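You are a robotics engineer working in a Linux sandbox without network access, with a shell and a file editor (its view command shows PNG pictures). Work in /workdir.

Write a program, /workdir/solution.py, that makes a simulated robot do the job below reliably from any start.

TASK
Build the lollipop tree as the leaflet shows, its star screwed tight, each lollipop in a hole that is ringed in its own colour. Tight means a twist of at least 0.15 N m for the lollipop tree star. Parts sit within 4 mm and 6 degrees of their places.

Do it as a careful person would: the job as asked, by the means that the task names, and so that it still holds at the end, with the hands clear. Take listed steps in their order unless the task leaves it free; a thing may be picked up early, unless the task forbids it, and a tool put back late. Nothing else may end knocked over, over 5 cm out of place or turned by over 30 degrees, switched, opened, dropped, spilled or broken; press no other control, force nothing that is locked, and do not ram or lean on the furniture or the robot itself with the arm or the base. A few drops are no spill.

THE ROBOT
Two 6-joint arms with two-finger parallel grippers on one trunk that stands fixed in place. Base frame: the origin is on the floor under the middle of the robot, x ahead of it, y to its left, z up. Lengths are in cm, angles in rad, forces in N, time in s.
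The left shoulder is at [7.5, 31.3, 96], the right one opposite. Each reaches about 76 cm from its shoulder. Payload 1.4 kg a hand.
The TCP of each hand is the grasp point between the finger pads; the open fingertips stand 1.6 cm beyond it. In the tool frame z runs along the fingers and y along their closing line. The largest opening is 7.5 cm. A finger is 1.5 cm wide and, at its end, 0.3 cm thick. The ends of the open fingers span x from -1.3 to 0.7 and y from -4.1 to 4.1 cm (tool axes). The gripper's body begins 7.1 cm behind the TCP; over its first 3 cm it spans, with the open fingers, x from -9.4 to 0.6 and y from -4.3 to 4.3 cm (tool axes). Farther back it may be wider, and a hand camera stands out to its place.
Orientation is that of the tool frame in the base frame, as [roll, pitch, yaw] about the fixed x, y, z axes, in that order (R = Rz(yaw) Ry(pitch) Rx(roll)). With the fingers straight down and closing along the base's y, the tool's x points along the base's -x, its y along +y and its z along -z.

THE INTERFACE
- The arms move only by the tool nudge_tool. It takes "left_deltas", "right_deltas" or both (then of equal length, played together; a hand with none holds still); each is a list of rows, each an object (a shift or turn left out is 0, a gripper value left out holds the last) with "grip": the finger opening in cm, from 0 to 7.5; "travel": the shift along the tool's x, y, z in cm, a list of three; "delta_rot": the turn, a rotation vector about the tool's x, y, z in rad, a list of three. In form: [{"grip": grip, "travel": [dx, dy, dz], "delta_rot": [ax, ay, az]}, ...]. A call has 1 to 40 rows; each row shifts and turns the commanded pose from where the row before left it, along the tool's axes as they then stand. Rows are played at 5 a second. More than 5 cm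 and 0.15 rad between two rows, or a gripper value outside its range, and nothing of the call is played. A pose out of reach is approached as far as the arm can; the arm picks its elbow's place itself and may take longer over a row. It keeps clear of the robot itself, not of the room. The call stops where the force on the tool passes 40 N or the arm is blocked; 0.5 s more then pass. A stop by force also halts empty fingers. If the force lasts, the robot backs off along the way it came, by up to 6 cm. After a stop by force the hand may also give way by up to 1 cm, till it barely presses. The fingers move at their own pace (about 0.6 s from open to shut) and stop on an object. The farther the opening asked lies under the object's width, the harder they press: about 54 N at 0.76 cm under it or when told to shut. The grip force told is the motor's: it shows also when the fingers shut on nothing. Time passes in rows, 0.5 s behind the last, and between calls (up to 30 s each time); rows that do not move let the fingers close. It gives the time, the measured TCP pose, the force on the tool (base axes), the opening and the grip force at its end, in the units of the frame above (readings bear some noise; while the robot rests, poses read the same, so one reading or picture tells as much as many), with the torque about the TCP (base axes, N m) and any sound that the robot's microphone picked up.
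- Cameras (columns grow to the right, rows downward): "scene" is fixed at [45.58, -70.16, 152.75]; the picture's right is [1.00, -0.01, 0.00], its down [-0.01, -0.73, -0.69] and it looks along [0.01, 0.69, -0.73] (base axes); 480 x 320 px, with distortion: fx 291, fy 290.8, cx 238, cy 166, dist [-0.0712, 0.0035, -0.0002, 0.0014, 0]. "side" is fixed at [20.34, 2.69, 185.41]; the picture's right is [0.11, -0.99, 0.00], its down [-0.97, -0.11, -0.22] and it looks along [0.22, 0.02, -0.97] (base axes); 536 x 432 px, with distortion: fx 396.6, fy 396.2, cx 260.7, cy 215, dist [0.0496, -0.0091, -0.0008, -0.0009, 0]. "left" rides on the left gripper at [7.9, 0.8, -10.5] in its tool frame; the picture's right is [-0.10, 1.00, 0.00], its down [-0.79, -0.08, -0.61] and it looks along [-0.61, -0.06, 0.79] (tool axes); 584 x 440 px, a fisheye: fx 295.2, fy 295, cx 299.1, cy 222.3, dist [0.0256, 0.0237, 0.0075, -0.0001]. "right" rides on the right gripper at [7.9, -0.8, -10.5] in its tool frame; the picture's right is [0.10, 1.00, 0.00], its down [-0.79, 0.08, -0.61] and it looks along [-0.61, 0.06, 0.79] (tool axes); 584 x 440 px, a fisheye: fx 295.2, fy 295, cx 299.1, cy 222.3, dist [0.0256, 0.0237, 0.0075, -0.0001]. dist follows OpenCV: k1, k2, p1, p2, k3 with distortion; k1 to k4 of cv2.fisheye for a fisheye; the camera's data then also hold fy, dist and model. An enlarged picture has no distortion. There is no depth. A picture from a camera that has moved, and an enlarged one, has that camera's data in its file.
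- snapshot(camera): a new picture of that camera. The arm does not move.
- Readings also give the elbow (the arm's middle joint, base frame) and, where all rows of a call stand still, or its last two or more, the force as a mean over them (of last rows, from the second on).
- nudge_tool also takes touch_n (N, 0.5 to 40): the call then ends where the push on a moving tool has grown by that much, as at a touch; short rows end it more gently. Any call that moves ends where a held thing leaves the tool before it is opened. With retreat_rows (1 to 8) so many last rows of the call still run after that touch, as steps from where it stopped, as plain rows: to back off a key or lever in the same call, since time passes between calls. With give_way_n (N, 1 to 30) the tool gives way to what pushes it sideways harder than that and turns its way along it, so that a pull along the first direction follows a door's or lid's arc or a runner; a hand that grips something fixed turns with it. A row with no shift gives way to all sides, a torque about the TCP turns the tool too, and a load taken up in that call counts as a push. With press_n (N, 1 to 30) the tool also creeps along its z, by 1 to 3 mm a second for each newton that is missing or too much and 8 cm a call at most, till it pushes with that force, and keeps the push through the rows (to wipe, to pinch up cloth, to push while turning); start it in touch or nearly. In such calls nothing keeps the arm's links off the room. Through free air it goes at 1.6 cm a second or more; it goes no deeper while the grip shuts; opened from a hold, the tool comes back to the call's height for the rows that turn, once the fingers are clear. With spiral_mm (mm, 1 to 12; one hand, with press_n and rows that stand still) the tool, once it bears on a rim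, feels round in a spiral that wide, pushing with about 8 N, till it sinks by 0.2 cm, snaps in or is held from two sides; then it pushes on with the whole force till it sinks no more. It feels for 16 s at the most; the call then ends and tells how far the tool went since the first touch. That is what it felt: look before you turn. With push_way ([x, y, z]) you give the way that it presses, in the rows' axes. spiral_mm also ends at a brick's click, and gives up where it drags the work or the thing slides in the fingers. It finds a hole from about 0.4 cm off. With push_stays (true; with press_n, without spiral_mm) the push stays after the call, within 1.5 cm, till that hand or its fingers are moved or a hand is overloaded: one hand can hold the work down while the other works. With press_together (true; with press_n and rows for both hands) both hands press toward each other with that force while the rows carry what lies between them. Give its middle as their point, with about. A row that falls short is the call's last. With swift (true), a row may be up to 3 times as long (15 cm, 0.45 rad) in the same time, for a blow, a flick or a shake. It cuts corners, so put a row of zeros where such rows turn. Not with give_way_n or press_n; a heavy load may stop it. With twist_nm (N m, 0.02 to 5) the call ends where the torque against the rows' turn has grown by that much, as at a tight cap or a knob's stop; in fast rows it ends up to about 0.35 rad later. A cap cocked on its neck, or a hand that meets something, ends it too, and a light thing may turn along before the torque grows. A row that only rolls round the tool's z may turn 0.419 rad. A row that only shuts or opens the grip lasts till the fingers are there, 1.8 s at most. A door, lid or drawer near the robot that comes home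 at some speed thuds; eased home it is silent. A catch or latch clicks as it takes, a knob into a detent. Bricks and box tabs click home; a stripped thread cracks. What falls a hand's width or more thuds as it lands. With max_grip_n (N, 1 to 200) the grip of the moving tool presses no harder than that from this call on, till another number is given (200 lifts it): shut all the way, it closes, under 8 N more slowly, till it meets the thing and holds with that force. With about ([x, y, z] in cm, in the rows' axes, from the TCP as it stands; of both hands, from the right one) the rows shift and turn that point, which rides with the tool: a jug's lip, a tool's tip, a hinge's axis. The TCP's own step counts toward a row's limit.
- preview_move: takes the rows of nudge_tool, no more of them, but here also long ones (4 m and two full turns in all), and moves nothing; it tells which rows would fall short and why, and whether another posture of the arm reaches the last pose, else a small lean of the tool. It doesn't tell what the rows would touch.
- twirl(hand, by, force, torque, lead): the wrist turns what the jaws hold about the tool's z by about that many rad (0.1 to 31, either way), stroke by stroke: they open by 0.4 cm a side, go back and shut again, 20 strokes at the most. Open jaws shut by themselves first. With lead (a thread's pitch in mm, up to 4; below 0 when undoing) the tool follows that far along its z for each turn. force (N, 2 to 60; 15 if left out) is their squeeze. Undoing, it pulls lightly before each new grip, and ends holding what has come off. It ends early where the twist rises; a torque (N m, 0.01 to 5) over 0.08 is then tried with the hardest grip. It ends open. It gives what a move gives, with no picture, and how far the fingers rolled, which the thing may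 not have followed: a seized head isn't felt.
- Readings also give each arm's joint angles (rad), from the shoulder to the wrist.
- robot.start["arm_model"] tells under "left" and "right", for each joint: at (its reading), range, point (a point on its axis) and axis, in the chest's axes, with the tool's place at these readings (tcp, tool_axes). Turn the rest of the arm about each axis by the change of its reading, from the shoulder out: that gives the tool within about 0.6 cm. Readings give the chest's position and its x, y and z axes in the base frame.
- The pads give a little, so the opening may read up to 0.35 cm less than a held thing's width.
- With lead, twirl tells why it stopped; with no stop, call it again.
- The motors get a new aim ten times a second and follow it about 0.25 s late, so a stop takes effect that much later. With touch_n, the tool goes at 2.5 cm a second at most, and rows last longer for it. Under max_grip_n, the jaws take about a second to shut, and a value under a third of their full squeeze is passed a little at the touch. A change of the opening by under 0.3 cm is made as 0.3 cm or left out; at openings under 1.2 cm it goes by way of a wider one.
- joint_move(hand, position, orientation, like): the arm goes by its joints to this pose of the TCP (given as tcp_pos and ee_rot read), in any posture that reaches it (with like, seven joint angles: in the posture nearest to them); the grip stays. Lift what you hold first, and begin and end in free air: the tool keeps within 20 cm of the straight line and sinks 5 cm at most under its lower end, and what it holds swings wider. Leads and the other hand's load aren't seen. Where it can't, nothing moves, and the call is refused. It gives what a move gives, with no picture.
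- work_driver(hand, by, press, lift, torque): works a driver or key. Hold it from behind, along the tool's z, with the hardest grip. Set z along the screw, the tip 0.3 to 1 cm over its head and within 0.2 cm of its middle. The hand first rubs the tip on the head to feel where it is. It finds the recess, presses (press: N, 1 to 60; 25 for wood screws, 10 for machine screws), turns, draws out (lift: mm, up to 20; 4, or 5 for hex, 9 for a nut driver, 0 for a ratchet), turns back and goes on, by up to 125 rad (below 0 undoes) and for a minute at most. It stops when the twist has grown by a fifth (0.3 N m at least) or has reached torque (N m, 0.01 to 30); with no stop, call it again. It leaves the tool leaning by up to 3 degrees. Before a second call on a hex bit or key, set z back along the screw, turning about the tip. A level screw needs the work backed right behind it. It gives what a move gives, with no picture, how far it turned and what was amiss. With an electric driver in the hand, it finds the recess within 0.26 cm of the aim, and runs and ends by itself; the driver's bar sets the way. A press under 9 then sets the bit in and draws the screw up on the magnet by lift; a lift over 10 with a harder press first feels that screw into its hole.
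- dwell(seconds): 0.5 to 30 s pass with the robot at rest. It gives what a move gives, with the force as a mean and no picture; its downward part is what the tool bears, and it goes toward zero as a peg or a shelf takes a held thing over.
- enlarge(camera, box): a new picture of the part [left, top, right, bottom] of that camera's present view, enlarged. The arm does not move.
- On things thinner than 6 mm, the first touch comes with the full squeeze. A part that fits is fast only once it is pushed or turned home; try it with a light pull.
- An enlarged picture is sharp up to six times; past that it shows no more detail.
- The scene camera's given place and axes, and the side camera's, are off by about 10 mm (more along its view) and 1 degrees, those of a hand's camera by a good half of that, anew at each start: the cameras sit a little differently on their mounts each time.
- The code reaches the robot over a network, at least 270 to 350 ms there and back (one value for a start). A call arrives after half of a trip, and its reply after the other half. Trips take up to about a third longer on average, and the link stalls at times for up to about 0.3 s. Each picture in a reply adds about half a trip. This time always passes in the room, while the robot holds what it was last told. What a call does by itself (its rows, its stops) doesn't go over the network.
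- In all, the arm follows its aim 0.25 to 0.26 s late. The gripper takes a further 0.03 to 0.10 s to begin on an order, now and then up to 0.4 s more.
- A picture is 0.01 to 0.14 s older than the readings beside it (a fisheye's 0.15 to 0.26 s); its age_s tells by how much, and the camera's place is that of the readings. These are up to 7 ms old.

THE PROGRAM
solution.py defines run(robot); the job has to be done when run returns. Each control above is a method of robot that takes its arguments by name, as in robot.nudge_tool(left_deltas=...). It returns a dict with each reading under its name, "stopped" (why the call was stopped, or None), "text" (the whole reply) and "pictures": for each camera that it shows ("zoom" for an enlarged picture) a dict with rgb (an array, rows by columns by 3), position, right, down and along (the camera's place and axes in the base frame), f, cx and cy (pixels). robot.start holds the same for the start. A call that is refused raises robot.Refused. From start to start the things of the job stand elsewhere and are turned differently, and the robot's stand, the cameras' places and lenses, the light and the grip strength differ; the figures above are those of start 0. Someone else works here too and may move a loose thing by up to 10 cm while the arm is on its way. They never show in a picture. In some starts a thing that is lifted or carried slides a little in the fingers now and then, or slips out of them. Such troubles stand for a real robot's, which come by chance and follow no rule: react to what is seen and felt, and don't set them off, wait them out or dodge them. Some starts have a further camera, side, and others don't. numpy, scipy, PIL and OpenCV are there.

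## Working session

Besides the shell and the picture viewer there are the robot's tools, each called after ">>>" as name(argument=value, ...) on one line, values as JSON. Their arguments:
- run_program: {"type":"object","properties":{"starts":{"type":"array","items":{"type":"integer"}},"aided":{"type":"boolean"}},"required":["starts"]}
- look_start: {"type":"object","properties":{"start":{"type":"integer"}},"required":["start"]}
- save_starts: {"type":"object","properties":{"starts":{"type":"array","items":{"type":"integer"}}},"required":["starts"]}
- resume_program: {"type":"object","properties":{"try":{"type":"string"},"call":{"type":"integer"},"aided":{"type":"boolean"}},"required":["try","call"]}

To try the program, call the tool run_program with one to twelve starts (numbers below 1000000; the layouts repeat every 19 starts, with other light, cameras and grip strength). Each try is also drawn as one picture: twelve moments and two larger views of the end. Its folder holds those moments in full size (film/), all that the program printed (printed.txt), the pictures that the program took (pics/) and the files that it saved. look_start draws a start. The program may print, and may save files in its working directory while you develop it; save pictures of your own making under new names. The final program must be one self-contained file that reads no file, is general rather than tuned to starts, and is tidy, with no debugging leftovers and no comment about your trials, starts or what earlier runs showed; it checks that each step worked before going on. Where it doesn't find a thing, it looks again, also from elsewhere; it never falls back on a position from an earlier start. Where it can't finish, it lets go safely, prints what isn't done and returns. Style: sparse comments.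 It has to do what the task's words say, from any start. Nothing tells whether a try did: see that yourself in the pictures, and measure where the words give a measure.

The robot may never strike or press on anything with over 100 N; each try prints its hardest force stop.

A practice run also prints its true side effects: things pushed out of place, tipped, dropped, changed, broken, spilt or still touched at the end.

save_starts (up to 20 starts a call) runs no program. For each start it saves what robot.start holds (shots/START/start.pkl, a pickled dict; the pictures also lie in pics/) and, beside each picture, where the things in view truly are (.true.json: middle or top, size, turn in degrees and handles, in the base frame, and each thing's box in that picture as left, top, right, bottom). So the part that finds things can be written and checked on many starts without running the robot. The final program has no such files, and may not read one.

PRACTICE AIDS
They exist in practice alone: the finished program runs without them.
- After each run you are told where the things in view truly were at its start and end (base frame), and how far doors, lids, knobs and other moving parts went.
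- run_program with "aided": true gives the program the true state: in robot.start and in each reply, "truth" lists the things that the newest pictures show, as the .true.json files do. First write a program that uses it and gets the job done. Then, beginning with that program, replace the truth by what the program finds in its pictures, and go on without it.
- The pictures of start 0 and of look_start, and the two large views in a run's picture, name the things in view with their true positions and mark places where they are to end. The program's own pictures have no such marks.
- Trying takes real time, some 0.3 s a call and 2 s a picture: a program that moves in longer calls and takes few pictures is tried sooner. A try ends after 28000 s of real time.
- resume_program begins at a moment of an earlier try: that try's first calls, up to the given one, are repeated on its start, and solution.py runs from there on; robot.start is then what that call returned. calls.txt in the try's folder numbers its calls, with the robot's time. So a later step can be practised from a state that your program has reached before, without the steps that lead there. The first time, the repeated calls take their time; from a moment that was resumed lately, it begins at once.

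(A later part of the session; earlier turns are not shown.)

```bash
cd /workdir && cat dev/p6.py dev/p7.py
```

```text
# ---------------------------------------------------------------- choosing grasps

BACK = 6.0
NEVER = 1e3
REGRASP = 16
NOTCHES = 48


class Grasp:
    """A tool pose in a part's frame that closes on the part's axis at a height, slanted from that axis.

    bother counts against taking the part this way and finish against setting it in place this way."""

    def __init__(self, zone, width, height, slant, depth, roll=0, across=-0.3, skew=0, bother=0.0, finish=NEVER):
        self.zone, self.width, self.bother, self.finish = zone, width, bother, finish
        self.point = np.array([across, 0, depth])
        self.G = pose(height * Z) @ turn(Z, np.radians(roll)) @ turn(X, np.radians(skew)) @ turn(Y, PI - np.radians(slant)) @ pose(-self.point)

    def follows(self, grasp):
        return self.zone != grasp.zone or self.zone == 'side'


def grasps_of(kind):
    steep = [s * sign for s in range(45, 136, 15) for sign in (1, -1)]
    if kind == 'lollipop':
        upright = itertools.product(range(-10, 41, 10), (-40, -30, -15, 15, 30, 40), [0.9])
        lying = itertools.product((60, 80, 100), (-30, 30), [0.85])
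        for slant, skew, depth in [*itertools.product(range(-120, 121, 10), [0], (0.5, 0.85)), *upright, *lying]:
            finish = ((slant - 10) / 23) ** 2 + (skew / 50) ** 2 + (slant < 0) if -10 <= slant <= 50 else NEVER
            yield Grasp('ball', 2.62, 0, slant, depth, across=-0.2, skew=skew, bother=depth, finish=finish)
        for height, slant, (depth, risk) in itertools.product((2.8, 3.4, 4.2, 5.2, 6.2), steep, ((0.6, 0.2), (0.95, 0.9), (1.2, 3))):
            yield Grasp('stick', 2 * STICK, -height, slant, depth, bother=risk + 0.2 * abs(height - 4.2) + abs(abs(slant) - 90) / 60)
    if kind == 'trunk':
        for slant in range(-100, 101, 10):
            yield Grasp('shaft', SQUARE, 9.4, slant, 0.3, finish=((slant - 35) / 30) ** 2 if 0 <= slant <= 70 else NEVER)
        for height, slant, roll, depth in itertools.product((2.5, 4), steep, range(0, 90, 15), (0.3, 0.7)):
            yield Grasp('body', 3.0, height, slant, depth, roll, bother=depth + 0.2 * abs(height - 4) + abs(abs(slant) - 90) / 60)
    if kind == 'tier':
        for slant, roll in itertools.product(range(0, 51, 10), range(0, 90, 10)):
            yield Grasp('hub', 3.3, DISC + 0.1 + 0.5 * np.sin(np.radians(slant)), slant, 1.6, roll, 0.1, finish=((slant - 10) / 20) ** 2)
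    if kind == 'bead':
        for slant, height in itertools.product(range(-170, 181, 10), (0.9, 1.3, 1.7)):
            yield Grasp('side', 2.8, height, slant, 0.7, bother=abs(height - 1.5), finish=((slant - 20) / 30) ** 2 if 0 <= slant <= 70 else NEVER)
    if kind == 'star':
        for slant in range(-100, 101, 10):
            yield Grasp('plate', 1.12, 3.9 + 0.2 * (10 < slant < 80), slant, 0.7, finish=((slant - 50) / 50) ** 2 if 0 <= slant <= 90 else NEVER)
        for slant, roll, depth in itertools.product(steep, range(0, 180, 15), (0.5, 0.9)):
            yield Grasp('hub', 2.65, 0.75, slant, depth, roll, 0, bother=depth + abs(abs(slant) - 90) / 60,
                        finish=1 + (slant / 90) ** 2 if 50 < slant < 100 else NEVER)


def suits(grasp, kind):
    """Whether the hand gets there without meeting the rest of the part."""
    shut, coming = spheres(grasp.G, hand(grasp.width + 0.16)), spheres(grasp.G @ pose(-np.arange(0.5, BACK)[:, None] * Z), hand(grasp.width + 0.6))
    return min(gaps(shut, SOLIDS[kind]).min(), gaps(coming, SOLIDS[kind]).min()) > -0.02


GRASPS = {kind: [g for g in grasps_of(kind) if suits(g, kind)] for kind in SHAPES}
SYMMETRY = {'lollipop': 24, 'trunk': 4, 'tier': 4, 'bead': 24, 'star': 2}
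ENTRY = {'lollipop': -TIP, 'trunk': -PEG, 'tier': 0, 'bead': 0, 'star': 0}
SUNK = {'lollipop': 1.5, 'trunk': PEG, 'tier': SHAFT - BODY, 'bead': ROD - BODY - HUB, 'star': 0}
RISE = {'lollipop': 3.0, 'trunk': 3.0, 'tier': 8.0, 'bead': 4.8, 'star': 2.2}


def spins(count):
    return turn(Z, np.arange(count) * 2 * PI / count)


def pinch(gap):
    """The cost of a narrow gap."""
    return np.where(gap > -0.1, 5 * np.exp(-np.maximum(gap, -0.1) / 0.25) + 0.5 * np.exp(-np.abs(gap)), NEVER)


def strain(q):
    """The cost of a posture near the joints' limits or the stretched arm."""
    room = leeway(q)
    return np.where(room > 0.03, 2 * np.exp(-np.abs(room) / 0.08) + 2 * np.exp(-(np.nan_to_num(q[..., 2]) - LOW[2]).clip(0) / 0.15), NEVER)


def sweeps(cost):
    """From costs for each notch of a full turn, how many notches the hand can go on clockwise from each."""
    return np.cumprod([np.roll(cost < 2.5, k, -2) for k in range(32)], 0).sum(0) - 1


def padded(balls):
    return balls * [1, 1, 1, 1.25] + [0, 0, 0, 0.12]


def crowding(arm, hold, width, G, widths):
    """The cost of a second hand taking a part at each of G while the first has it in a hold."""
    first = padded(np.vstack([spheres(hold @ pose(-back * Z), arm.gripper(width + 1.2)) for back in (0, 2.5, 5)]))
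    gap = np.zeros(len(G))
    for width in set(widths):
        second = spheres(G[widths == width] @ pose(-np.array([0, 3])[:, None, None] * Z), padded(arm.gripper(width + 1.6)))
        gap[widths == width] = gaps(second, [], first).min((0, 2))
    return pinch(gap / 2 - 0.1)


class Planner(Table):
    passing = {}

    def awkwardness(self, kind):
        """For each grasp, how hard it is to hand the part on from it."""
        if kind not in self.passing:
            grasps, costs = GRASPS[kind], []
            for grasp in grasps:
                others = [g for g in grasps if g.follows(grasp)]
                others = self.random.choice([g for g in others if g.finish < 2] or others or grasps, 60)
                G = self.random.choice(spins(SYMMETRY[kind]), 60) @ np.array([g.G for g in others])
                costs.append(np.sort(crowding(self.arms[0], grasp.G, grasp.width, G, np.array([g.width for g in others])))[1])
            self.passing[kind] = 3 + 2 * np.array(costs)
        return self.passing[kind]

    def trial(self, arm, T, stages, skip, give=0.0):
        """The cost of tool poses, each tried in stages: a shift in the room, a step back and an opening.

        give is how far the hand may count on being pushed aside at the end of its way."""
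        paths = [arm.ik(pose(shift) @ T @ pose(-back * Z)) for shift, back, _ in stages]
        cost = np.max([strain(q) for q in paths], 0)
        gap = np.full(cost.shape, FAR)
        for q, (shift, back, width) in zip(paths, stages):
            alive = (cost < NEVER) & (gap > -0.1)
            more = give * max(1 - (back + norm(shift)) / 2, 0)
            gap[alive] = np.minimum(gap[alive], self.clearance(arm, q[alive], width, skip, None, alone=True) + more)
        return cost + pinch(gap)

    def settings(self, arm, thing, holds, width, places):
        """Tool poses that set the thing in each place, for each hold and each way round, and their costs."""
        T = np.asarray(places)[:, None, None] @ spins(4 if SYMMETRY[thing.kind] == 4 else NOTCHES)[:, None] @ np.asarray(holds)
        rise, loose = RISE[thing.kind], width + 0.8
        stages = [(0 * Z, back, loose) for back in (0, 1.5, 3, 5)] + [(z * Z, 0, width) for z in (rise / 2, rise)]
        cost = self.trial(arm, T, stages, [thing])
        alive = cost < NEVER
        slim, hover = thing.kind == 'lollipop', (SUNK[thing.kind] + 0.9) * Z
        shown = carry((T @ inv(np.asarray(holds)))[alive], hover + (ENTRY[thing.kind] + np.array([[0], [3]][:1 + slim])) * Z)[:, :, None]
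        lines = shown + (at(T[alive] @ arm.eye)[:, None, None] + hover - shown) * np.linspace(0.1, 0.85, 18)[:, None]
        free = gaps(np.pad(lines, [(0, 0)] * 3 + [(0, 1)]), self.solids([thing])).min((1, 2))
        cost[alive] += (3 + 7 * slim) * np.clip(1 - free / 0.7, 0, 1) ** 2
        if thing.kind == 'star':
            cost += 4 * (1 - sweeps(cost).clip(0, 18) / 18)
        return T, cost

    def outlook(self, thing, places):
        """For each arm and grasp, the cost of getting the thing into a place from there."""
        grasps = GRASPS[thing.kind]
        last = [k for k, g in enumerate(grasps) if g.finish < NEVER]
        costs = {arm: np.full(len(grasps), NEVER) for arm in self.arms}
        for arm in self.arms:
            for width in {grasps[k].width for k in last}:
                alike = [k for k in last if grasps[k].width == width]
                cost = self.settings(arm, thing, [grasps[k].G for k in alike], width, places)[1]
                costs[arm][alike] = 1.5 * cost.min((0, 1)) + [grasps[k].finish for k in alike]
        passing = np.array([[g.bother if g.follows(held) else NEVER for g in grasps] for held in grasps]) + self.awkwardness(thing.kind)[:, None]
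        for arm in self.arms * 2:
            costs[arm] = np.minimum(costs[arm], (passing + costs[self.other(arm)]).min(1))
        return {arm: np.minimum(cost, min(c.min() for c in costs.values()) + REGRASP) for arm, cost in costs.items()}

    def best_pick(self, thing, outlook):
        """Cost, arm, grasp, its pose on the thing and the opening for the best way to pick the thing up."""
        grasps = GRASPS[thing.kind]
        G = spins(SYMMETRY[thing.kind])[:, None] @ np.array([g.G for g in grasps])
        T = thing.T @ G
        widths = np.array([g.width for g in grasps])
        best = (NEVER, None, None, None, None)
        for (spare, give), arm, width in itertools.product(((1.6, 0), (0.8, 0), (0.8, 0.7)), self.arms, sorted(set(widths))):
            base = outlook[arm] + [g.bother for g in grasps] + pinch(np.array(spare / 2)) + 0.5 * (1 + axis(T)[..., 2]) + 22 * give
            for failed in thing.failures:
                base = base + 8 * np.exp(-(norm(T - failed).sum(-1) / 1.5) ** 2)
            chosen = np.argwhere((widths == width) & (base < best[0]) & (axis(T)[..., 2] < -0.1))
            stages = [(0 * Z, back, width + spare) for back in (0, 1, 2, 3.5)] + [(0 * Z, BACK, 5), (4 * Z, 0, width)]
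            if len(chosen):
                cost = base[tuple(chosen.T)] + self.trial(arm, T[tuple(chosen.T)], stages, [thing], give)
                spin, k = chosen[np.argmin(cost)]
                if cost.min() < best[0]:
                    best = (cost.min(), arm, grasps[k], G[spin, k], width + spare)
        return best

    def best_meeting(self, giver, outlook, limit):
        """The giver's joint angles, and the taker's grasp with its pose on the thing, for handing the load over; or None."""
        thing, taker = giver.load, self.other(giver)
        grasps = GRASPS[thing.kind]
        G = spins(SYMMETRY[thing.kind])[:, None] @ np.array([g.G for g in grasps])
        cost = np.tile(outlook[taker] + [g.bother if g.follows(giver.grasp) else NEVER for g in grasps], (len(G), 1))
        alive = cost < min(cost.min() + 4, limit)
        cost[~alive] = NEVER
        cost[alive] += crowding(giver, giver.hold, giver.width, G[alive], np.array([g.width for g in grasps])[alive.nonzero()[1]])
        options = np.argwhere(cost < min(cost.min() + 2.5, NEVER))
        if cost.min() > limit:
            return None

        count = 30000
        spots = carry(self.mat, self.random.uniform([-8, -24, 7], [12, 24, 26], (count, 3)))
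        tools = pose(spots, Rotation.from_quat(self.random.normal(size=(count, 4))).as_matrix())
        q = giver.ik(tools)
        keep = np.flatnonzero((strain(q) < 1) & (axis(tools)[:, 2] < 0.3))[:1500]
        keep = keep[self.clearance(giver, q[keep], alone=True) > 2.5]
        pairs = np.repeat(keep, 60)
        spin, k = options[self.random.integers(len(options), size=len(pairs))].T
        T = tools[pairs] @ inv(giver.hold) @ G[spin, k]
        total = (cost[spin, k] + strain(q[pairs]) + strain(taker.ik(T)) + 0.08 * (spots[pairs, 2] - self.floor)
                 + 0.3 * np.abs(q[pairs] - giver.q).max(1) + 1.0 * (norm(spots[pairs, :2] - self.base[:2, 3]) < 13))
        LOG('   meeting', len(options), cost.min(), len(keep), (total < NEVER).sum(), total.min()) if OFF == '2' else 0  #D
        for n in np.argsort(total)[:min(400, (total < NEVER).sum())]:
            path = taker.ik(T[n] @ pose(-np.array([0, 3, BACK])[:, None] * Z))
            away = giver.ik(tools[pairs[n]] @ pose(-np.array([0, 5])[:, None] * Z))
            if strain(np.r_[path, away]).max() < 1.5 and self.clearance(giver, away, alone=True).min() > 2:
                if self.clearance(taker, path, 5, alone=True).min() > 2 and self.apart(giver, away, taker, path, grasps[k[n]].width + 1.6):
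                    return q[pairs[n]], grasps[k[n]], G[spin[n], k[n]]
        return None

    @staticmethod
    def apart(giver, away, taker, path, width):
        first, second = giver.body(away)[0].reshape(-1, 4), taker.body(path, width)[0].reshape(-1, 4)
        return gaps(padded(first), [], padded(second)).min() > 0


# ---------------------------------------------------------------- handling

SQUEEZE = {'lollipop': 200, 'trunk': 200, 'tier': 200, 'bead': 35, 'star': 35}
LEAN = {'lollipop': [1.43, 1.43, 1.2, 0.95], 'trunk': [PI / 2], 'tier': [0], 'bead': [0, PI], 'star': [0, 1.79]}


class Hands(Planner):
    def sight(self, arm, thing, more=np.zeros((0, 3)), margin=2.2):
        view = arm.zoom(np.r_[carry(thing.T, FILLING[thing.kind][:, :3]), more], margin)
        other = self.other(arm)
        view.others = other.body(other.q)[0]
        return view

    def spot(self, arm, thing, views, doubt=1.0):
        """Corrects a thing's pose from a new picture, which joins the views; False if it isn't there."""
        views.append(self.sight(arm, thing))
        pivot, sway = pose(MIDDLE[thing.kind] * Z), 0.1 if thing.holder else 0 if thing.upright else 0.04
        spread = doubt * np.array([0.25, 0.25, 0.25, 0.06, 0.06, 0.1 if SYMMETRY[thing.kind] < 5 else 1e-3])
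        spread[3:] = 1e-3 if thing.kind == 'lollipop' else spread[3:]
        rolls = [0, 0.5, -0.5] if thing.kind == 'trunk' and len(views) == 1 else [0]
        T, quality = locate(views, thing, thing.T @ turn(Z, rolls), spread, pivot, sway)
        if quality < 0.4:
            del views[:-1]
            shifts = carry(frame(0 * Z, thing.middle - at(views[0].T)), circle(7, 0.8))
            T, quality = locate(views, thing, [T, *pose(shifts) @ thing.T], spread, pivot, sway)
        LOG('   spot', thing.name, at(T) - at(thing.T), np.degrees(rotvec(T @ inv(thing.T))), 'q', quality); SHOT(views[-1], 'spot', (thing.pieces, T))  #D
        seen = quality > 0.35 and angle(axis(T), axis(thing.T)) < 0.45
        if seen:
            thing.T = T
        return seen

    def check_hold(self, arm, view=None):
        """Measures how the load sits in the hand."""
        thing = arm.load
        view = view or self.sight(arm, thing)
        expected, pivot = view.tool @ inv(arm.hold), arm.hold @ pose(arm.grasp.point)
        spread = np.array([0.2, 0.1, 0.2, 0.08, 0.15, 0.08])
        spread[3:] = 1e-3 if arm.grasp.zone == 'ball' else spread[3:]
        T, quality = locate([view], thing, [expected], spread, pivot, 0.15)
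        if quality < 0.41:
            wide = self.sight(arm, thing, margin=5.5)
            swung = expected @ pivot @ turn(Y, [0, 0.25, -0.25, 0.5, -0.5, 0.8, -0.8]) @ inv(pivot)
            slid = pose(0.8 * np.array([Z, -Z, axis(T), -axis(T)])) @ expected
            other, better = locate([wide], thing, [*swung[:1 if arm.grasp.zone == 'ball' else None], *slid], spread, pivot, 0.6)
            if better > quality + 0.05:
                T, quality, view = other, better, wide
        LOG('   hold', thing.name, at(inv(view.tool) @ T), axis(inv(view.tool) @ T), 'moved', at(inv(view.tool) @ T) - at(inv(arm.hold)), np.degrees(angle(axis(T), axis(expected))), 'q', quality); SHOT(view, 'hold', (thing.pieces, T))  #D
        if quality < 0.22:
            raise Lost(thing)
        arm.hold = inv(T) @ view.tool
        thing.T = arm.T @ inv(arm.hold)

    def take(self, arm, thing, grasp, G, opening, views):
        """Closes the hand, which stands back from the grasp, on the thing."""
        near = G @ pose(-2.5 * Z)
        roomy = self.clearance(arm, arm.ik(thing.T @ near), 4, [thing]) > 0.4
        arm.slide(arm.bias @ thing.T @ near, 6, width=max(opening, 4 * roomy))
        if not self.spot(arm, thing, views, 0.5) and not thing.holder:
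            arm.back_off(BACK - 2.5)
            return False
        bias = arm.settle(thing.T @ near, grasp.point, 0.15, 3)
        arm.grip(opening)
        arm.slide(bias @ thing.T @ G, 3)
        arm.settle(thing.T @ G, grasp.point, 0.12, 2)
        LOG('   take', arm.name, grasp.zone, 'off', at(inv(thing.T @ G) @ arm.T), np.degrees(rotvec(inv(thing.T @ G) @ arm.T)))  #D
        return self.close(arm, thing, grasp, G, opening)

    def close(self, arm, thing, grasp, G, opening):
        hold = G @ pose(at(inv(thing.T @ G) @ arm.T) * [1, 0, 1])
        width = arm.grip(0, SQUEEZE[thing.kind])
        LOG('   width', width, grasp.width, arm.robot.last[arm.name + '_finger_force'])  #D
        if not max(grasp.width - 0.45, EMPTY) < width < grasp.width + 0.35:
            arm.grip(max(opening, width + 0.4))
            arm.back_off(BACK)
            return False
        if thing.holder:
            thing.holder.load = None
        thing.holder, arm.load, arm.grasp, arm.hold, arm.held_width = arm, thing, grasp, hold, width
        return True

    def let_go(self, arm, spare, back=5.0):
        if arm.load:
            arm.load.holder, arm.load = None, None
        arm.grip(max(arm.width + spare, 1.3))
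        arm.back_off(back)

    def lift(self, arm):
        """Raises the load; a stick that binds in its hole is eased out, or else let go."""
        start, aim = at(arm.T), at(arm.fk(arm.aim))
        for _ in range(3):
            arm.shift_to(aim + 4 * Z)
            if at(arm.bias)[2] < 1.6:
                return True
            astray = unit((at(arm.T) - start) * [1, 1, 0])
            for sway in 0 * Z, -astray, *carry(frame(0 * Z, Z, astray), circle(3, 0.7)):
                arm.shift_to(aim + sway + 2.6 * Z)
                LOG('   bound', at(arm.T) - start, at(arm.bias), arm.force)  #D
                if at(arm.bias)[2] < 1.1:
                    break
        arm.shift_to(aim + (at(arm.T) - start) * Z)
        self.let_go(arm, 1.2)
        return False

    def pick(self, thing, outlook):
        for arm in self.arms:
            if arm.load:
                self.set_aside(arm)
        for _ in range(4):
            cost, arm, grasp, G, opening = self.best_pick(thing, outlook)
            if cost >= NEVER:
                raise Trouble(f'the {thing.name} is out of reach')
            LOG('pick', thing.name, cost, arm.name, grasp.zone, at(thing.T), 'axis in tool', axis(inv(G)), opening, arm.robot.clock)  #D
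            self.park(self.other(arm))
            planned, views = thing.T @ G, []
            if not self.reach(arm, arm.ik(planned @ pose(-BACK * Z)), 5.0):
                thing.failures.append(planned)
                continue
            if not self.spot(arm, thing, views):
                thing.failures.append(planned)
                raise Lost(thing)
            change = inv(planned) @ thing.T @ G
            if norm(at(change)) < 0.5 and norm(rotvec(change)) < 0.1:
                thing.failures.append(planned)
                if self.take(arm, thing, grasp, G, opening, views) and self.lift(arm):
                    return self.check_hold(arm)
        raise Trouble(f'the {thing.name} was missed')

    def hand_over(self, giver, q, grasp, G):
        thing, taker = giver.load, self.other(giver)
        LOG('hand over', thing.name, 'to', taker.name, grasp.zone, 'axis in tool', axis(inv(G)), at(giver.fk(q)), giver.robot.clock)  #D
        self.park(taker)
        self.go(giver, q)
        self.check_hold(giver)
        self.go(taker, taker.ik(thing.T @ G @ pose(-BACK * Z)), 5.0)
        views = []
        if not self.spot(taker, thing, views):
            views.clear()
        if not self.take(taker, thing, grasp, G, grasp.width + 1.6, views):
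            raise Trouble(f'the {thing.name} was not passed on')
        self.let_go(giver, 1.2)
        self.check_hold(taker)
        self.park(giver)

    def set_aside(self, arm, outlook=None):
        """Lays the load on a free part of the mat, if an outlook is given where it is best taken up again."""
        thing, count = arm.load, 8000
        corner, filling = np.r_[self.mat_size - 4.5, 0], FILLING[thing.kind]
        rolls = self.random.choice(spins(SYMMETRY[thing.kind]), count)
        P = turn(Z, self.random.uniform(-PI, PI, count)) @ turn(X, self.random.choice(LEAN[thing.kind], count)) @ rolls
        lowest = (carry(P, filling[:, :3])[..., 2] - filling[:, 3]).min(1)
        P = self.mat @ pose(self.random.uniform(-corner, corner, (count, 3)) + (0.15 - lowest)[:, None] * Z) @ P
        P = P[(strain(arm.ik(P @ arm.hold)) < 2) & (axis(P @ arm.hold)[:, 2] < -0.2)]
        balls = spheres(P, filling)
        room = np.minimum(gaps(balls, [s for s in self.solids() if s not in self.fixtures[:2]]).min(1),
                          (self.mat_size - np.abs(carry(inv(self.mat), balls[..., :3])[..., :2])).min((1, 2)) - 1)
        stages = [(0 * Z, back, arm.width + 1) for back in (0, 2.5, 5)] + [(4 * Z, 0, arm.width)]
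        fall = (at(P)[:, 2] - self.floor - 1.6).clip(0) * (thing.kind == 'lollipop')
        cost = self.trial(arm, P @ arm.hold, stages, [thing], 0.3) + pinch(room / 3) + 0.02 * norm(at(P) - at(thing.T)) + 4 * fall
        best = np.argsort(cost)[:min(8, (cost < NEVER).sum())]
        for k in best if outlook else ():
            cost[k] += min(self.best_pick(Thing(thing.kind, P[k]), outlook)[0], 50)
        self.park(self.other(arm))
        for k in sorted(best, key=cost.__getitem__):
            LOG('set aside', thing.name, at(P[k]), axis(P[k]), cost[k])  #D
            if self.reach(arm, arm.ik(pose(4 * Z) @ P[k] @ arm.hold)):
                arm.slide(arm.bias @ P[k] @ arm.hold, 3)
                thing.failures = []
                self.let_go(arm, 1.0)
                if fall[k] > 0.5:
                    raise Lost(thing)
                return
        raise Trouble(f'there is no room for the {thing.name}')

    def best_setting(self, arm, place):
        """Cost and tool pose for setting the load in its place as it is held."""
        T, cost = (a[0, :, 0] for a in self.settings(arm, arm.load, [arm.hold], arm.width, [place]))
        cost = cost + 0.1 * np.nan_to_num(np.abs(arm.ik(T) - arm.q).max(-1))
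        return cost.min(), T[np.argmin(cost)]

    def bring(self, thing, place, outlook):
        """Gets the thing into a hand that can set it in its place; gives the tool's pose there."""
        least = min(cost.min() for cost in outlook.values())
        for step in range(7):
            if not thing.holder:
                self.pick(thing, outlook)
            arm = thing.holder
            cost, T = self.best_setting(arm, place)
            LOG('setting', cost, arm.grasp.finish, 'least', least)  #D
            if 1.5 * cost + arm.grasp.finish < least + 7 + 2 * step:
                return T
            meeting = self.best_meeting(arm, outlook, least + REGRASP)
            if meeting:
                self.hand_over(arm, *meeting)
            else:
                self.set_aside(arm, outlook)
        raise Trouble(f'the {thing.name} cannot be turned the right way')
```

```bash
cd /workdir && cat dev/p2b.py dev/p4.py
```

```text
# ---------------------------------------------------------------- the parts' shapes

def plate(corners, half):
    return np.array([[x, y, z] for x, z in corners for y in (-half, half)])


def square(side, z0, z1):
    return brick([-side / 2, side / 2], [-side / 2, side / 2], [z0, z1])


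def star_pieces(middle=3.26, reach=2.28, notch=1.08, half=0.56):
    rim = [(r * np.sin(k * PI / 5), middle + r * np.cos(k * PI / 5)) for k in range(10) for r in [notch if k % 2 else reach]]
    return [plate([rim[k - 1], rim[k], rim[k + 1], (0, middle)], half) for k in range(0, 10, 2)]


def ring_pieces(holes, colours):
    return [(colour, hole + circle(32, 1.05)) for hole, colour in zip(holes, colours)]


BALL, STICK, NECK, TIP = 1.35, 0.19, 2.15, 7.4
BALL_SPREAD = [0.3] * 3 + [1e-3] * 3
PEG, SQUARE, BODY, SHAFT, ROD = 1.6, 1.38, 7.75, 10.75, 14.35
DISC, HUB, BEAD = 1.85, 3.05, 2.6
TIER_HOLES = circle(4, 4.6, DISC, PI / 4)
GLOBE = np.vstack([circle(36, 1.39 * np.cos(a), 1.4 * np.sin(a)) for a in np.linspace(-PI / 2, PI / 2, 6)])
SHAPES = {
    'lollipop': [(None, GLOBE), ('', tube(0.43, -NECK, -1.2, 12))],
    'trunk': [('wood', square(SQUARE, -PEG, 0)), ('wood', tube(1.5, 0, BODY)), ('wood', square(SQUARE, BODY, SHAFT)),
              ('steel', tube(0.3, SHAFT, ROD, 12))],
    'tier': ring_pieces(TIER_HOLES, ['pink'] * 4),
    'bead': [('teal', tube(1.4, 0, BEAD))],
    'star': [('yellow', tube(1.4, 0, 1.5)), ('yellow', tube(0.85, 1.5, 2.5))] + [('yellow', p) for p in star_pieces()],
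}


def silhouette(view, pieces, T):
    """Points on a shape's outline in its own frame, the outward direction there in the picture, and their pieces."""
    M = inv(frame(at(view.T), at(T) - at(view.T))) @ T
    flatten = lambda points: (lambda c: c[:, :2] / c[:, 2:] * M[2, 3])(carry(M, points))
    loops = []
    for _, points in pieces:
        order = cv2.convexHull(flatten(points).astype(np.float32), returnPoints=False)[:, 0]
        loops.append(points[np.r_[order, order[0]]])
    rims = [flatten(loop) for loop in loops]
    found = []
    for k, (loop, rim) in enumerate(zip(loops, rims)):
        way = np.r_[0, np.cumsum(norm(np.diff(rim, axis=0)))]
        marks = np.arange(0.05, way[-1] - 0.05, max(0.15, way[-1] / 100))
        here, ahead = (np.stack([np.interp(s, way, c) for c in loop.T], 1) for s in (marks, marks + 0.01))
        free = np.full(len(here), pieces[k][0] != '')
        for other in rims[:k] + rims[k + 1:]:
            out = unit(np.diff(other, axis=0)) @ [[0, -1], [1, 0]]
            free &= ((flatten(here)[:, None] - other[:-1]) * out).sum(-1).max(1) > 0.06
        found.append((here[free], ahead[free], np.full(free.sum(), k)))
    here, ahead, piece = map(np.concatenate, zip(*found))
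    return here, unit(view.project(carry(T, ahead)) - view.project(carry(T, here))) @ [[0, -1], [1, 0]], piece


def edges(view, pieces, T, reach):
    """For each outline point that can be seen, the nearest fitting edge within reach cm and how sure it is."""
    points, normal, piece = silhouette(view, pieces, T)
    px = view.project(carry(T, points))
    scale = view.f[0] / norm(carry(T, points) - at(view.T))
    half = int(np.clip(2 * reach * np.median(scale), 4, 80))
    steps = np.arange(-half - 4, half + 5) / 2
    line = px[:, None] + normal[:, None] * steps[:, None]
    rgb, tone = view.sample(view.smooth, line, 1.0), view.sample(view.tone, line, -9.0)
    odd = np.zeros(tone.shape[:2])
    for k in set(piece):
        odd[piece == k] = unlike(tone[piece == k], pieces[k][0], 1.0)
    slope = norm(rgb[:, 6:-2] - rgb[:, 2:-6]) / (norm(rgb).mean(1, keepdims=True) + 40)
    inner, outer = odd[:, :-8], odd[:, 8:]
    dark = view.sample(unhidden(view), line) < 0.5
    peak = slope >= ndimage.maximum_filter1d(slope, 3, axis=1)
    peak[:, [0, -1]] = False
    fits = peak * np.tanh(slope / 0.12) * np.exp(-(inner / 3) ** 4) * np.clip(0.35 + (outer - inner) / 2, 0, 1) * ~dark[:, 8:]
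    row, best = np.arange(len(px)), np.argmax(fits * np.exp(-0.5 * (steps[4:-4] * 2 / half) ** 2), 1).clip(1, 2 * half - 1)
    a, b, c = (slope[row, best + k] for k in (-1, 0, 1))
    shift = steps[4:-4][best] + np.clip((a - c) / (4 * (a - 2 * b + c) - 1e-9), -0.25, 0.25)
    shown = ~dark[:, half] & ~dark[:, half + 8] | (fits[row, best] > 0.3)
    return [v[shown] for v in (points, normal / scale[:, None], px + normal * shift[:, None], fits[row, best])]


def fit(views, pieces, T, spread, reaches=(0.7, 0.6, 0.45, 0.35, 0.25, 0.15, 0.1), pivot=np.eye(4)):
    """The pose near T whose outline suits the views, and the share of the outline that lies on edges.

    spread is the doubt about T along and about the axes of the pivot, a frame fixed in the shape."""
    start, back = T @ pivot, inv(pivot)
    x = np.zeros(6 + 2 * len(views))
    sway = np.r_[spread, np.full(2 * len(views), 0.04)]
    for reach in reaches:
        sets = [edges(view, pieces, T, reach) for view in views]
        sure = np.concatenate([s[3] for s in sets])
        if not len(sure):
            return T, 0.0

        def miss(x):
            M = start @ twist(x) @ back
            return np.concatenate([((v.project(carry(M, p)) - px) * n).sum(1) + unit(n) @ x[6 + 2 * k:8 + 2 * k]
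                                   for k, (v, (p, n, px, _)) in enumerate(zip(views, sets))])

        r = miss(x)
        J = np.stack([(miss(x + d) - r) / 1e-4 for d in np.eye(len(x)) * 1e-4], 1)
        step = np.zeros(len(x))
        for width in (reach, reach / 2, reach / 3, reach / 4):
            weight = sure / (1 + ((r + J @ step) / width) ** 2) ** 2 / (0.05 + reach / 3) ** 2
            step = -np.linalg.solve(J.T * weight @ J + np.diag(sway ** -2), J.T * weight @ r + x / sway ** 2)
        x += step
        T = start @ twist(x) @ back
    return T, float(np.sum((sure > 0.25) & (np.abs(r + J @ step) < 0.08)) / (len(sure) + 5))


def stick_evidence(view, colour, ball, ways, fine):
    """For each direction from the ball, how much the view speaks for a stick that runs and, if fine, ends there."""
    eye = at(view.T)
    across = unit(np.cross(ways, ball - eye))[:, None]
    length = norm(np.cross(ways, unit(ball + 5 * ways - eye)))

    def look(along, offsets):
        points = ball + ways[:, None] * along[..., None]
        px = view.project(points)
        rays = unit(points - eye)
        beside = norm(np.cross(ball - eye, rays)) > BALL + 0.2
        px = px[:, :, None] + (view.project(points + STICK * across) - px)[:, :, None] * np.array(offsets)[:, None]
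        seen = view.sample(unhidden(view), px).min(-1) * (beside | (norm(points - eye) < norm(ball - eye) - 1.5))
        return view.sample(view.smooth, px, 1.0), view.sample(view.tone, px, -9.0), seen, beside

    def contrast(a, b):
        return np.tanh((norm(a - b) / (norm(a + b) / 2 + 60) / 0.07) ** 2)

    rgb, tone, seen, _ = look(np.linspace(NECK + 0.4, TIP - 0.25, 14), [-1.4, -0.7, 0, 0.7, 1.4])
    white = np.exp(-(norm(tone[..., 1:4, :2]).mean(-1) / 0.33) ** 4) * np.clip(tone[..., 1:4, 2].mean(-1) * 3 + 4, 0, 1)
    left, right = contrast(rgb[..., 0, :], rgb[..., 1, :]), contrast(rgb[..., 3, :], rgb[..., 4, :])
    sides = white * (0.25 * (left + right) + 0.5 * np.sqrt(left * right))
    score = 9 * np.sqrt(length) * (seen * (sides - 0.3)).mean(1)
    _, tone, seen, beside = look(np.array([NECK - 0.15]), [-1.2, 0, 1.2])
    score += (seen * beside)[:, 0] * (3 * np.exp(-(unlike(tone, colour, 1.0) / 3.5) ** 4).mean((1, 2)) - 2)
    if fine:
        bulge = 0.85 * STICK * np.sqrt(1 - length ** 2)
        rgb, _, seen, _ = look(TIP + (bulge[:, None] + np.arange(0.05, -0.9, -0.1)) / np.maximum(length, 0.2)[:, None], [-0.3, 0.3])
        change = contrast(rgb[:, 1:], rgb[:, :-1]).mean(-1) * seen[:, 1:] * seen[:, :-1]
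        score += 1.5 * change[:, 0] - 1.5 * change[:, 2:].max(1) + norm(rgb[:, 0] - rgb[:, 1]).mean(-1) / 300 * seen[:, 0]
    return score


def aim_stick(views, pieces, T, sway):
    """A lollipop's pose with the stick turned to suit the views, and the evidence for it; sway is the doubt about its direction."""
    expected, evidence = -axis(T), 0.0

    def best(azimuths, slopes, fine):
        E = frame(0 * Z, at(T) - at(views[-1].T), -axis(T))
        azimuth, slope = grid(azimuths, angle(axis(E), -axis(T)) + slopes)
        ways = np.c_[np.sin(slope) * np.cos(azimuth), np.sin(slope) * np.sin(azimuth), np.cos(slope)] @ E[:3, :3].T
        score = np.mean([stick_evidence(view, pieces[0][0], at(T), ways, fine) for view in views], 0)
        k = np.argmax(score - np.log1p((angle(ways, expected) / sway) ** 2))
        return frame(at(T), -ways[k], axis(T, 0)), score[k]

    for wide in 0.45, PI:
        if evidence < 3:
            T, evidence = best(np.arange(-wide, wide, 0.012), np.arange(-wide, wide, 0.09 + wide / 30), False)
    for _ in range(2):
        T, _ = best(np.arange(-0.03, 0.031, 0.005), np.arange(-0.2, 0.2, 0.004), True)
        T, _ = fit(views, pieces, T, BALL_SPREAD, (0.15, 0.1, 0.08))
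    return best(np.arange(-0.03, 0.031, 0.003), np.arange(-0.05, 0.05, 0.002), True)


def locate(views, thing, guesses, spread, pivot, sway=0):
    """The pose near one of the guesses that suits the views best, and how well the last view shows it."""
    T, quality = max((fit(views, thing.pieces, T, spread, pivot=pivot) for T in guesses), key=lambda result: result[1])
    if len(views) > 1:
        quality = fit(views[-1:], thing.pieces, T, [0.05] * 3 + [1e-3] * 3, (0.1,))[1]
    if thing.kind == 'lollipop' and sway and quality > 0.2:
        aimed, evidence = aim_stick(views, thing.pieces, T, sway)
        T = aimed if evidence > 3 or evidence > 1.5 and angle(axis(aimed), axis(T)) < 0.1 else T
        LOG('      evidence', evidence) if evidence < 3 else 0  #D
        quality = quality if evidence > 3 else min(quality, 0.4)
    return T, quality


# ---------------------------------------------------------------- obstacles and paths

FAR = 3.0


class Solid:
    """A box or an upright cylinder with half sizes, grown by pad."""

    def __init__(self, T, half, pad=0.0, cylinder=False):
        self.T, self.half, self.pad, self.cylinder = T, np.array(half, float), pad, cylinder

    def moved(self, T):
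        return Solid(T @ self.T, self.half, self.pad, self.cylinder)

    def distance(self, points):
        local = np.abs((points - at(self.T)) @ self.T[:3, :3])
        out = np.stack([norm(local[..., :2]), local[..., 2]], -1) - self.half[1:] if self.cylinder else local - self.half
        return norm(np.maximum(out, 0)) + np.minimum(out.max(-1), 0) - self.pad


def block(low, high):
    return Solid(pose(np.add(low, high) / 2), np.subtract(high, low) / 2)


def drum(radius, z0, z1):
    return Solid(pose((z0 + z1) / 2 * Z), (radius, radius, (z1 - z0) / 2), cylinder=True)


def post(z0, z1):
    return block((-SQUARE / 2, -SQUARE / 2, z0), (SQUARE / 2, SQUARE / 2, z1))


SOLIDS = {
    'lollipop': [Solid(pose(), (0, 0, 0), BALL), drum(STICK, -TIP, 0)],
    'trunk': [drum(1.5, 0, BODY), post(-PEG, SHAFT), drum(0.3, SHAFT, ROD)],
    'tier': [drum(6, 0, DISC), drum(1.65, 0, HUB)],
    'bead': [drum(1.4, 0, BEAD)],
    'star': [drum(1.4, 0, 1.5), drum(0.9, 1.5, 2.75), drum(1.3, -0.56, 0.56).moved(pose(3.26 * Z) @ turn(X, PI / 2))]
            + [block((-0.2, -0.56, 0), (0.2, 0.56, 2.2)).moved(pose(3.26 * Z) @ turn(Y, k * 2 * PI / 5)) for k in range(5)],
}
FILLING = {
    'lollipop': np.vstack([[0, 0, 0, BALL], beads((0, 0, -1.6), (0, 0, 0.25 - TIP), 0.35, 0.25, 11)]),
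    'trunk': np.vstack([beads((0, 0, 1.2), (0, 0, BODY - 1.2), 1.6, 1.6, 6), beads((0, 0, -0.8), (0, 0, SHAFT - 0.8), 0.85, 0.85, 11),
                        beads((0, 0, SHAFT), (0, 0, ROD - 0.3), 0.35, 0.35, 6)]),
    'tier': np.vstack([np.c_[np.r_[circle(24, 5.1, 0.93), circle(12, 3.3, 0.93)], np.full(36, 1.0)], [0, 0, 1.5, 1.65]]),
    'bead': np.c_[tube(0.7, 0.7, BEAD - 0.7, 6), np.full(12, 0.75)],
    'star': np.vstack([np.c_[circle(6, 0.7, 0.75), np.full(6, 0.75)], [[0, 0, 3.26, 1.1]],
                       [[1.7 * np.sin(a), 0, 3.26 + 1.7 * np.cos(a), 0.65] for a in np.arange(5) * 2 * PI / 5]]),
}


def solids_of(thing, T=None):
    return [s.moved(thing.T if T is None else T) for s in SOLIDS[thing.kind]]


def gaps(balls, solids, others=None):
    """For each sphere, the gap to the nearest solid or other sphere, up to FAR."""
    flat = np.nan_to_num(balls.reshape(-1, 4))
    gap = np.full(len(flat), FAR)
    low, high = (flat[:, :3] - flat[:, 3:] - FAR).T.copy(), (flat[:, :3] + flat[:, 3:] + FAR).T.copy()
    lowest, highest = low.min(1, initial=np.inf), high.max(1, initial=-np.inf)

    def near(a, b):
        if (a > highest).any() or (b < lowest).any():
            return []
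        k = np.flatnonzero((low[2] < b[2]) & (low[1] < b[1]) & (high[1] > a[1]))
        return k[(low[0, k] < b[0]) & (high[0, k] > a[0]) & (high[2, k] > a[2])]

    for solid in solids:
        extent = np.abs(solid.T[:3, :3]) @ solid.half + solid.pad
        k = near(at(solid.T) - extent, at(solid.T) + extent)
        if len(k):
            gap[k] = np.minimum(gap[k], solid.distance(flat[k, :3]) - flat[k, 3])
    for group in [] if others is None else np.array_split(others, len(others) // 12 + 1):
        k = near((group[:, :3] - group[:, 3:]).min(0), (group[:, :3] + group[:, 3:]).max(0))
        if len(k):
            gap[k] = np.minimum(gap[k], (cdist(flat[k, :3], group[:, :3]) - group[:, 3]).min(1) - flat[k, 3])
    return gap.reshape(balls.shape[:-1])


class Room:
    """The two arms among the things and fixtures that are known."""

    def __init__(self, robot):
        self.arms = [Arm(robot, 'left'), Arm(robot, 'right')]
        self.random = np.random.default_rng(0)
        level = self.arms[0].shoulder[2]
        self.stand = [block((-30, -44, level - 16), (17.7, 44, level - 6)), block((-12, -7, level - 6), (6, 7, level + 90))]
        self.fixtures, self.things = [], []

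    def other(self, arm):
        return self.arms[arm is self.arms[0]]

    def solids(self, skip=()):
        return self.stand + self.fixtures + [s for t in self.things if not t.holder and t not in skip for s in solids_of(t)]

    def carried(self, arm):
        return spheres(inv(arm.hold), FILLING[arm.load.kind]) if arm.load else None

    def clearance(self, arm, q, width=None, skip=(), load='as held', alone=False):
        """The smallest gap around the arm at joint angles q; negative where they can't be taken."""
        q = np.asarray(q)
        gap = np.full(q.shape[:-1], -9.0)
        valid = leeway(q) > 0
        body, clear = arm.body(q[valid].reshape(-1, 6), width, self.carried(arm) if isinstance(load, str) else load)
        other = self.other(arm)
        others = None if alone else other.body(other.q, load=None if other.load in skip else self.carried(other))[0]
        gap[valid] = np.where(clear, gaps(body, self.solids(skip), others).min(-1), -1)
        return gap

    def route(self, arm, goal, width=None, direct=True, margin=1.5):
        """Joint angles that lead to the goal with room to spare, or None."""
        width = arm.width if arm.load else max(arm.width, width or 0)
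        ends = np.array([arm.q, goal])
        tight = self.clearance(arm, ends, width) - 0.15
        marks = lambda q: carry(arm.fk(q), [[0, 0, 1], [9, 0, -11], [-9, 0, -7]])

        def free(a, b):
            a, b = np.broadcast_arrays(np.atleast_2d(a), np.atleast_2d(b))
            good = np.ones(len(a), bool)
            count = int(np.abs(b - a).max() / 0.035) + 3
            for offset in range(3):
                if good.any():
                    q = a[good] + (b - a)[good] * np.linspace(0, 1, count)[offset::3, None, None]
                    away = norm(marks(q)[..., None, :, :] - marks(ends)).max(-1)
                    good[good] = (self.clearance(arm, q, width) > np.minimum((tight + 0.15 * away).min(-1), margin)).all(0)
            return good

        if direct and free(*ends)[0]:
            return [goal]
        length = lambda a, b: np.abs(b - a).max(-1) + 0.3 * norm(b - a)
        trees = [[(0.0, [q])] for q in ends]
        for scatter in (0.2, 0.4, 0.8, 0.3, 0.6, 1.0):
            via = ends[0] + self.random.random((150, 1)) * (goal - ends[0]) + self.random.normal(0, scatter, (150, 6)) * [0.6, 0.6, 0.6, 1, 1, 1.5]
            raised = [arm.ik(pose([dx, 0, dz]) @ arm.fk(q)) for q in ends for dx in (0, -6) for dz in (4, 9, 15)]
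            via = np.vstack([via, *raised, arm.rest]) if direct and scatter == 0.2 else via
            via = via[(self.clearance(arm, via, width) > margin) & (leeway(via) > 0.03)]
            via = via[np.argsort(length(ends[0], via) + length(via, goal))][:50]
            for batch in np.array_split(via, len(via) // 10 + 1) if len(via) else []:
                grown = []
                for tree in trees:
                    tips, far = np.array([path[-1] for _, path in tree]), np.array([far for far, _ in tree])
                    onward = length(tips[:, None], batch)
                    nearest = np.argmin(onward + 0.6 * far[:, None], 0)
                    grown.append({k: (far[n] + onward[n, k], tree[n][1] + [batch[k]])
                                  for k, (n, good) in enumerate(zip(nearest, free(tips[nearest], batch))) if good})
                    tree += grown[-1].values()
                for k in sorted(set(grown[0]) & set(grown[1]), key=lambda k: grown[0][k][0] + grown[1][k][0]):
                    return grown[0][k][1][1:] + grown[1][k][1][-2::-1]
        return None

    def go(self, arm, goal, width=None):
        if not self.reach(arm, goal, width):
            raise Trouble(f'the {arm.name} arm finds no way')

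    def reach(self, arm, goal, width=None, polite=True):
        """Takes the arm to joint angles, if need be after the other arm has withdrawn; False if it doesn't get there."""
        direct = True
        for attempt in range(4 * (leeway(goal) > 0)):
            path = self.route(arm, goal, width, direct)
            if path is None and attempt == 0 and polite:
                self.park(self.other(arm))
                continue
            if path is None:
                LOG('   no route', arm.name, arm.q, goal, self.clearance(arm, [arm.q, goal]))  #D
                break
            ease = path[-1] + ([arm.q, *path][-2] - path[-1]) * min(0.5, 0.05 / (np.abs([arm.q, *path][-2] - path[-1]).max() + 1e-6))
            if arm.play([*path[:-1], ease, path[-1]], [1.0] * len(path) + [0.35], width, preview=True):
                off = norm(at(arm.T) - at(arm.fk(arm.aim)))
                LOG('   go', arm.name, len(path), at(arm.T), 'off', off) if off > 0.7 else 0  #D
                arm.aim = arm.aim + (arm.motors - arm.aim) * (1 if off > 1.2 else 0.2)
                if off < 2.5:
                    return True
            direct = False
        return False

    def park(self, arm):
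        if np.abs(arm.q - arm.rest).max() > 0.1:
            self.reach(arm, arm.rest, polite=False)

    def lookouts(self, arm, targets, near, far, count=1500, width=7.5):
        """Joint angles from which the arm's camera looks down at one of the targets."""
        rays = unit(np.c_[self.random.uniform(-0.7, 1.3, count), self.random.uniform(-1.2, 1.2, count), -np.ones(count)])
        eyes = np.atleast_2d(targets)[np.arange(count) % len(np.atleast_2d(targets))] - rays * self.random.uniform(near, far, (count, 1))
        q = arm.ik(frame(eyes, rays) @ turn(Z, self.random.uniform(-PI, PI, count)) @ turn(X, -0.33) @ inv(arm.eye))
        q = q[leeway(q) > 0.06]
        return q[self.clearance(arm, q, width) > 1.6]

    def look(self, arm):
        view = arm.snapshot()
        other = self.other(arm)
        view.others = other.body(other.q)[0]
        return view
```

```bash
cd /workdir && for r in 033_start0 033_start2 033_start15 033_start5 040_start5 041_start5; do echo $r; grep -h '   tree' runs/$r/log.txt | awk '{print $NF}' | tr '\n' ' ' | cut -c1-420; echo; done; sed -n 1,60p dev/p2c.py; grep -n "def cover" -A32 dev/p5.py
```

```text
033_start0
0.87 0.61 0.7 0.7 0.7 0.72 0.69 0.69 0.7 0.69 0.69 0.7 0.62 0.67 0.69 0.69 0.87 0.94 0.94 0.93 0.96 0.94 0.68 0.7 0.72 0.73 0.75 0.78 0.79 0.82 0.83 0.81 0.66 0.66 0.67 0.68 0.65 0.65 0.67 0.82 0.82 0.77 0.68 0.73 0.67 0.69 0.74 0.71 0.71 0.7 0.69 0.73 0.67 0.62 0.64 0.64 0.7 0.64 0.69 0.61 0.64 0.63 0.62 0.64 0.65 0.61 0.62 0.64 0.64 0.64 0.64 0.64 0.62 0.62 0.66 0.63 0.63 0.63 0.64 0.62 0.62 0.63 0.64 0.63 0.63 0.6

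033_start2
0.87 0.8 0.0 0.0 0.67 0.69 0.7 0.7 0.7 0.7 0.7 0.7 0.7 0.71 0.7 0.72 0.7 0.75 0.71 0.76 0.83 0.71 0.84 0.77 0.83 0.82 0.65 0.66 0.64 0.65 0.63 0.46 0.69 0.65 0.63 0.67 0.66 0.64 0.64 0.7 0.95 0.97 0.97 0.97 0.97 0.95 0.97 0.95 0.97 0.95 0.95 0.96 0.95 0.97 0.69 0.68 0.69 0.69 0.69 0.69 0.68 0.65 0.69 0.67 0.69 0.68 0.64 0.65 0.65 0.69 0.66 0.64 0.65 0.62 0.64 0.61 0.68 0.62 0.81 0.79 0.69 0.69 0.69 0.68 0.69 0.68 0.5

033_start15
0.86 0.73 0.84 0.69 0.69 0.68 0.69 0.68 0.65 0.68 0.62 0.64 0.63 0.62 0.61 0.62 0.62 0.6 0.62 0.62 0.57 0.57 0.58 0.59 0.6 0.59 0.58 0.6 0.59 0.58 0.59 0.58 0.57 0.57 0.56 0.54 0.56 0.55 0.54 0.55 0.56 0.56 0.55 0.57 0.55 0.53 0.55 0.56 0.55 0.55 0.55 0.58 0.56 0.69 0.69 0.7 0.68 0.69 0.69 0.66 0.68 0.69 0.66 0.66 0.69 0.69 0.64 0.65 0.65 0.64 0.64 0.65 0.64 0.69 0.63 0.65 0.64 0.63 0.64 0.68 0.61 0.62 0.62 0.63 0.61

033_start5
0.87 0.87 0.52 0.62 0.62 0.63 0.63 0.8 0.84 0.69 0.7 0.7 0.7 0.7 0.71 0.72 0.69 0.69 0.64 0.65 0.65 0.65 0.64 0.81 0.83 0.84 0.07 0.02 0.0 0.0 0.0 0.88 0.87 0.87 0.86 0.85 0.66 0.66 0.66 0.66 0.66 0.72 0.66 0.76 0.76 0.75 0.76 0.76 0.73 0.66 0.66 0.68 0.66 0.66 0.66 0.66 0.81 0.8 0.79 0.89 0.86 0.81 0.79 0.78 0.79 0.81 0.8 0.9 0.9 0.87 0.88 0.85 0.86 0.83 0.86 0.85 0.85 0.85 0.86 0.83 0.85 0.87 0.83 0.86 0.84 

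040_start5
0.62 0.62 0.57 0.55 0.58 0.62 0.52 0.57 0.58 0.58 0.56 0.58 0.55 0.57 0.55 0.57 0.56 0.06 0.95 0.95 0.93 0.96 0.95 0.95 

041_start5
0.61 0.61 0.54 0.56 0.8 0.71 0.66 0.66 



# ---------------------------------------------------------------- finding the parts

SWEETS = ['red', 'orange', 'green', 'blue', 'purple', 'pink']
PAINT = {'trunk': 'wood', 'tier': 'white', 'bead': 'teal', 'star': 'yellow'}
MIDDLE = {'lollipop': 0, 'trunk': BODY / 2, 'tier': DISC, 'bead': BEAD / 2, 'star': 2.3}


class Thing:
    def __init__(self, kind, T, colour=None):
        self.kind, self.T, self.colour = kind, T, colour or PAINT[kind]
        self.name, self.label = f'{colour} {kind}' if colour else kind, colour or kind
        self.pieces = [(self.colour if c is None else c, points) for c, points in SHAPES[kind]]
        self.holder, self.placed, self.failures = None, False, []

    @property
    def middle(self):
        return at(self.T) + MIDDLE[self.kind] * axis(self.T)

    @property
    def upright(self):
        return axis(self.T)[2] > 0.97 and not self.holder

    def showing(self, views):
        """The nearest views that show this thing's colour where it is taken to be."""
        def shows(view):
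            patch = view.project(carry(frame(self.middle, self.middle - at(view.T)), circle(8, 0.7)))
            return np.mean((unlike(view.sample(view.tone, patch), self.colour) < 2.5) * view.sample(unhidden(view), patch)) > 0.4

        return sorted([v for v in views if norm(at(v.T) - self.middle) < 55 and shows(v)], key=lambda v: norm(at(v.T) - self.middle))[:6]


def woodiness(view):
    def grade():
        u, v = view.tone[..., 0], view.tone[..., 1]
        return np.clip((u - 0.42) / 0.13, 0, 1) * (u < 0.9) * (np.abs(v - 0.2 * u) < 0.09)

    return view.kept('woodiness', grade)


class Census:
    """For each cell of a box of space, the share of the views that show each colour there."""
    STEP = 0.6

    def __init__(self, views, low, high):
        self.low, self.views = np.array(low), views
        axes = [np.arange(a, b, self.STEP, dtype=np.float32) for a, b in zip(low, high)]
        cells = np.stack(grid(*axes), 1)
        counts = np.zeros((len(COLOURS) + 2, len(cells)), np.float32)
        for view in views:
            near = np.flatnonzero(norm(cells - at(view.T)) < 48)
            px = np.rint(view.project(cells[near]))
            clear = view.sample(unhidden(view), px) > 0.5
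            near, px = near[clear], px[clear]
            counts[view.sample(colours(view), px).astype(int), near] += 1
            counts[-1, near] += view.sample(woodiness(view), px)
        self.shares = (counts / np.maximum(counts[:-1].sum(0) + 0.5, 3)).reshape([-1] + [len(a) for a in axes])

    def share(self, colour):
185:    def cover(self, arm, points, count, known, near=20):
186-        """Adds pictures to the known ones that show the points from new directions."""
187-        def worth(E):
188-            c = carry(inv(E), points)
189-            rays = unit(points - at(E)[..., None, :])
190-            shown = arm.lens.sample(unhidden(arm.lens), arm.lens.pixel(c)) * (c[..., 2] > 0.55 * norm(c))
191-            return shown * np.clip((50 - norm(c)) / 20, 0, 1) * np.clip(-2.5 * rays[..., 2] - 1, 0, 1), rays
192-
193-        q = self.lookouts(arm, self.random.permutation(points), near, 40, 5000)[:400]
194-        gain, rays = worth(arm.fk(q) @ arm.eye)
195-        counted = 0
196-        for _ in range(min(count, len(q))):
197-            for view in known[counted:]:
198-                had, ways = worth(view.T)
199-                gain = gain * (1 - had * (0.4 + 0.6 * np.exp(-(angle(rays, ways) / 0.4) ** 2)))
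200-            counted = len(known)
201-            best = np.argmax(gain.sum(1) / (4 + np.abs(q - arm.q).max(1)))
202-            gain[best] = 0
203-            if self.reach(arm, q[best], 7.5):
204-                known.append(self.look(arm))
```

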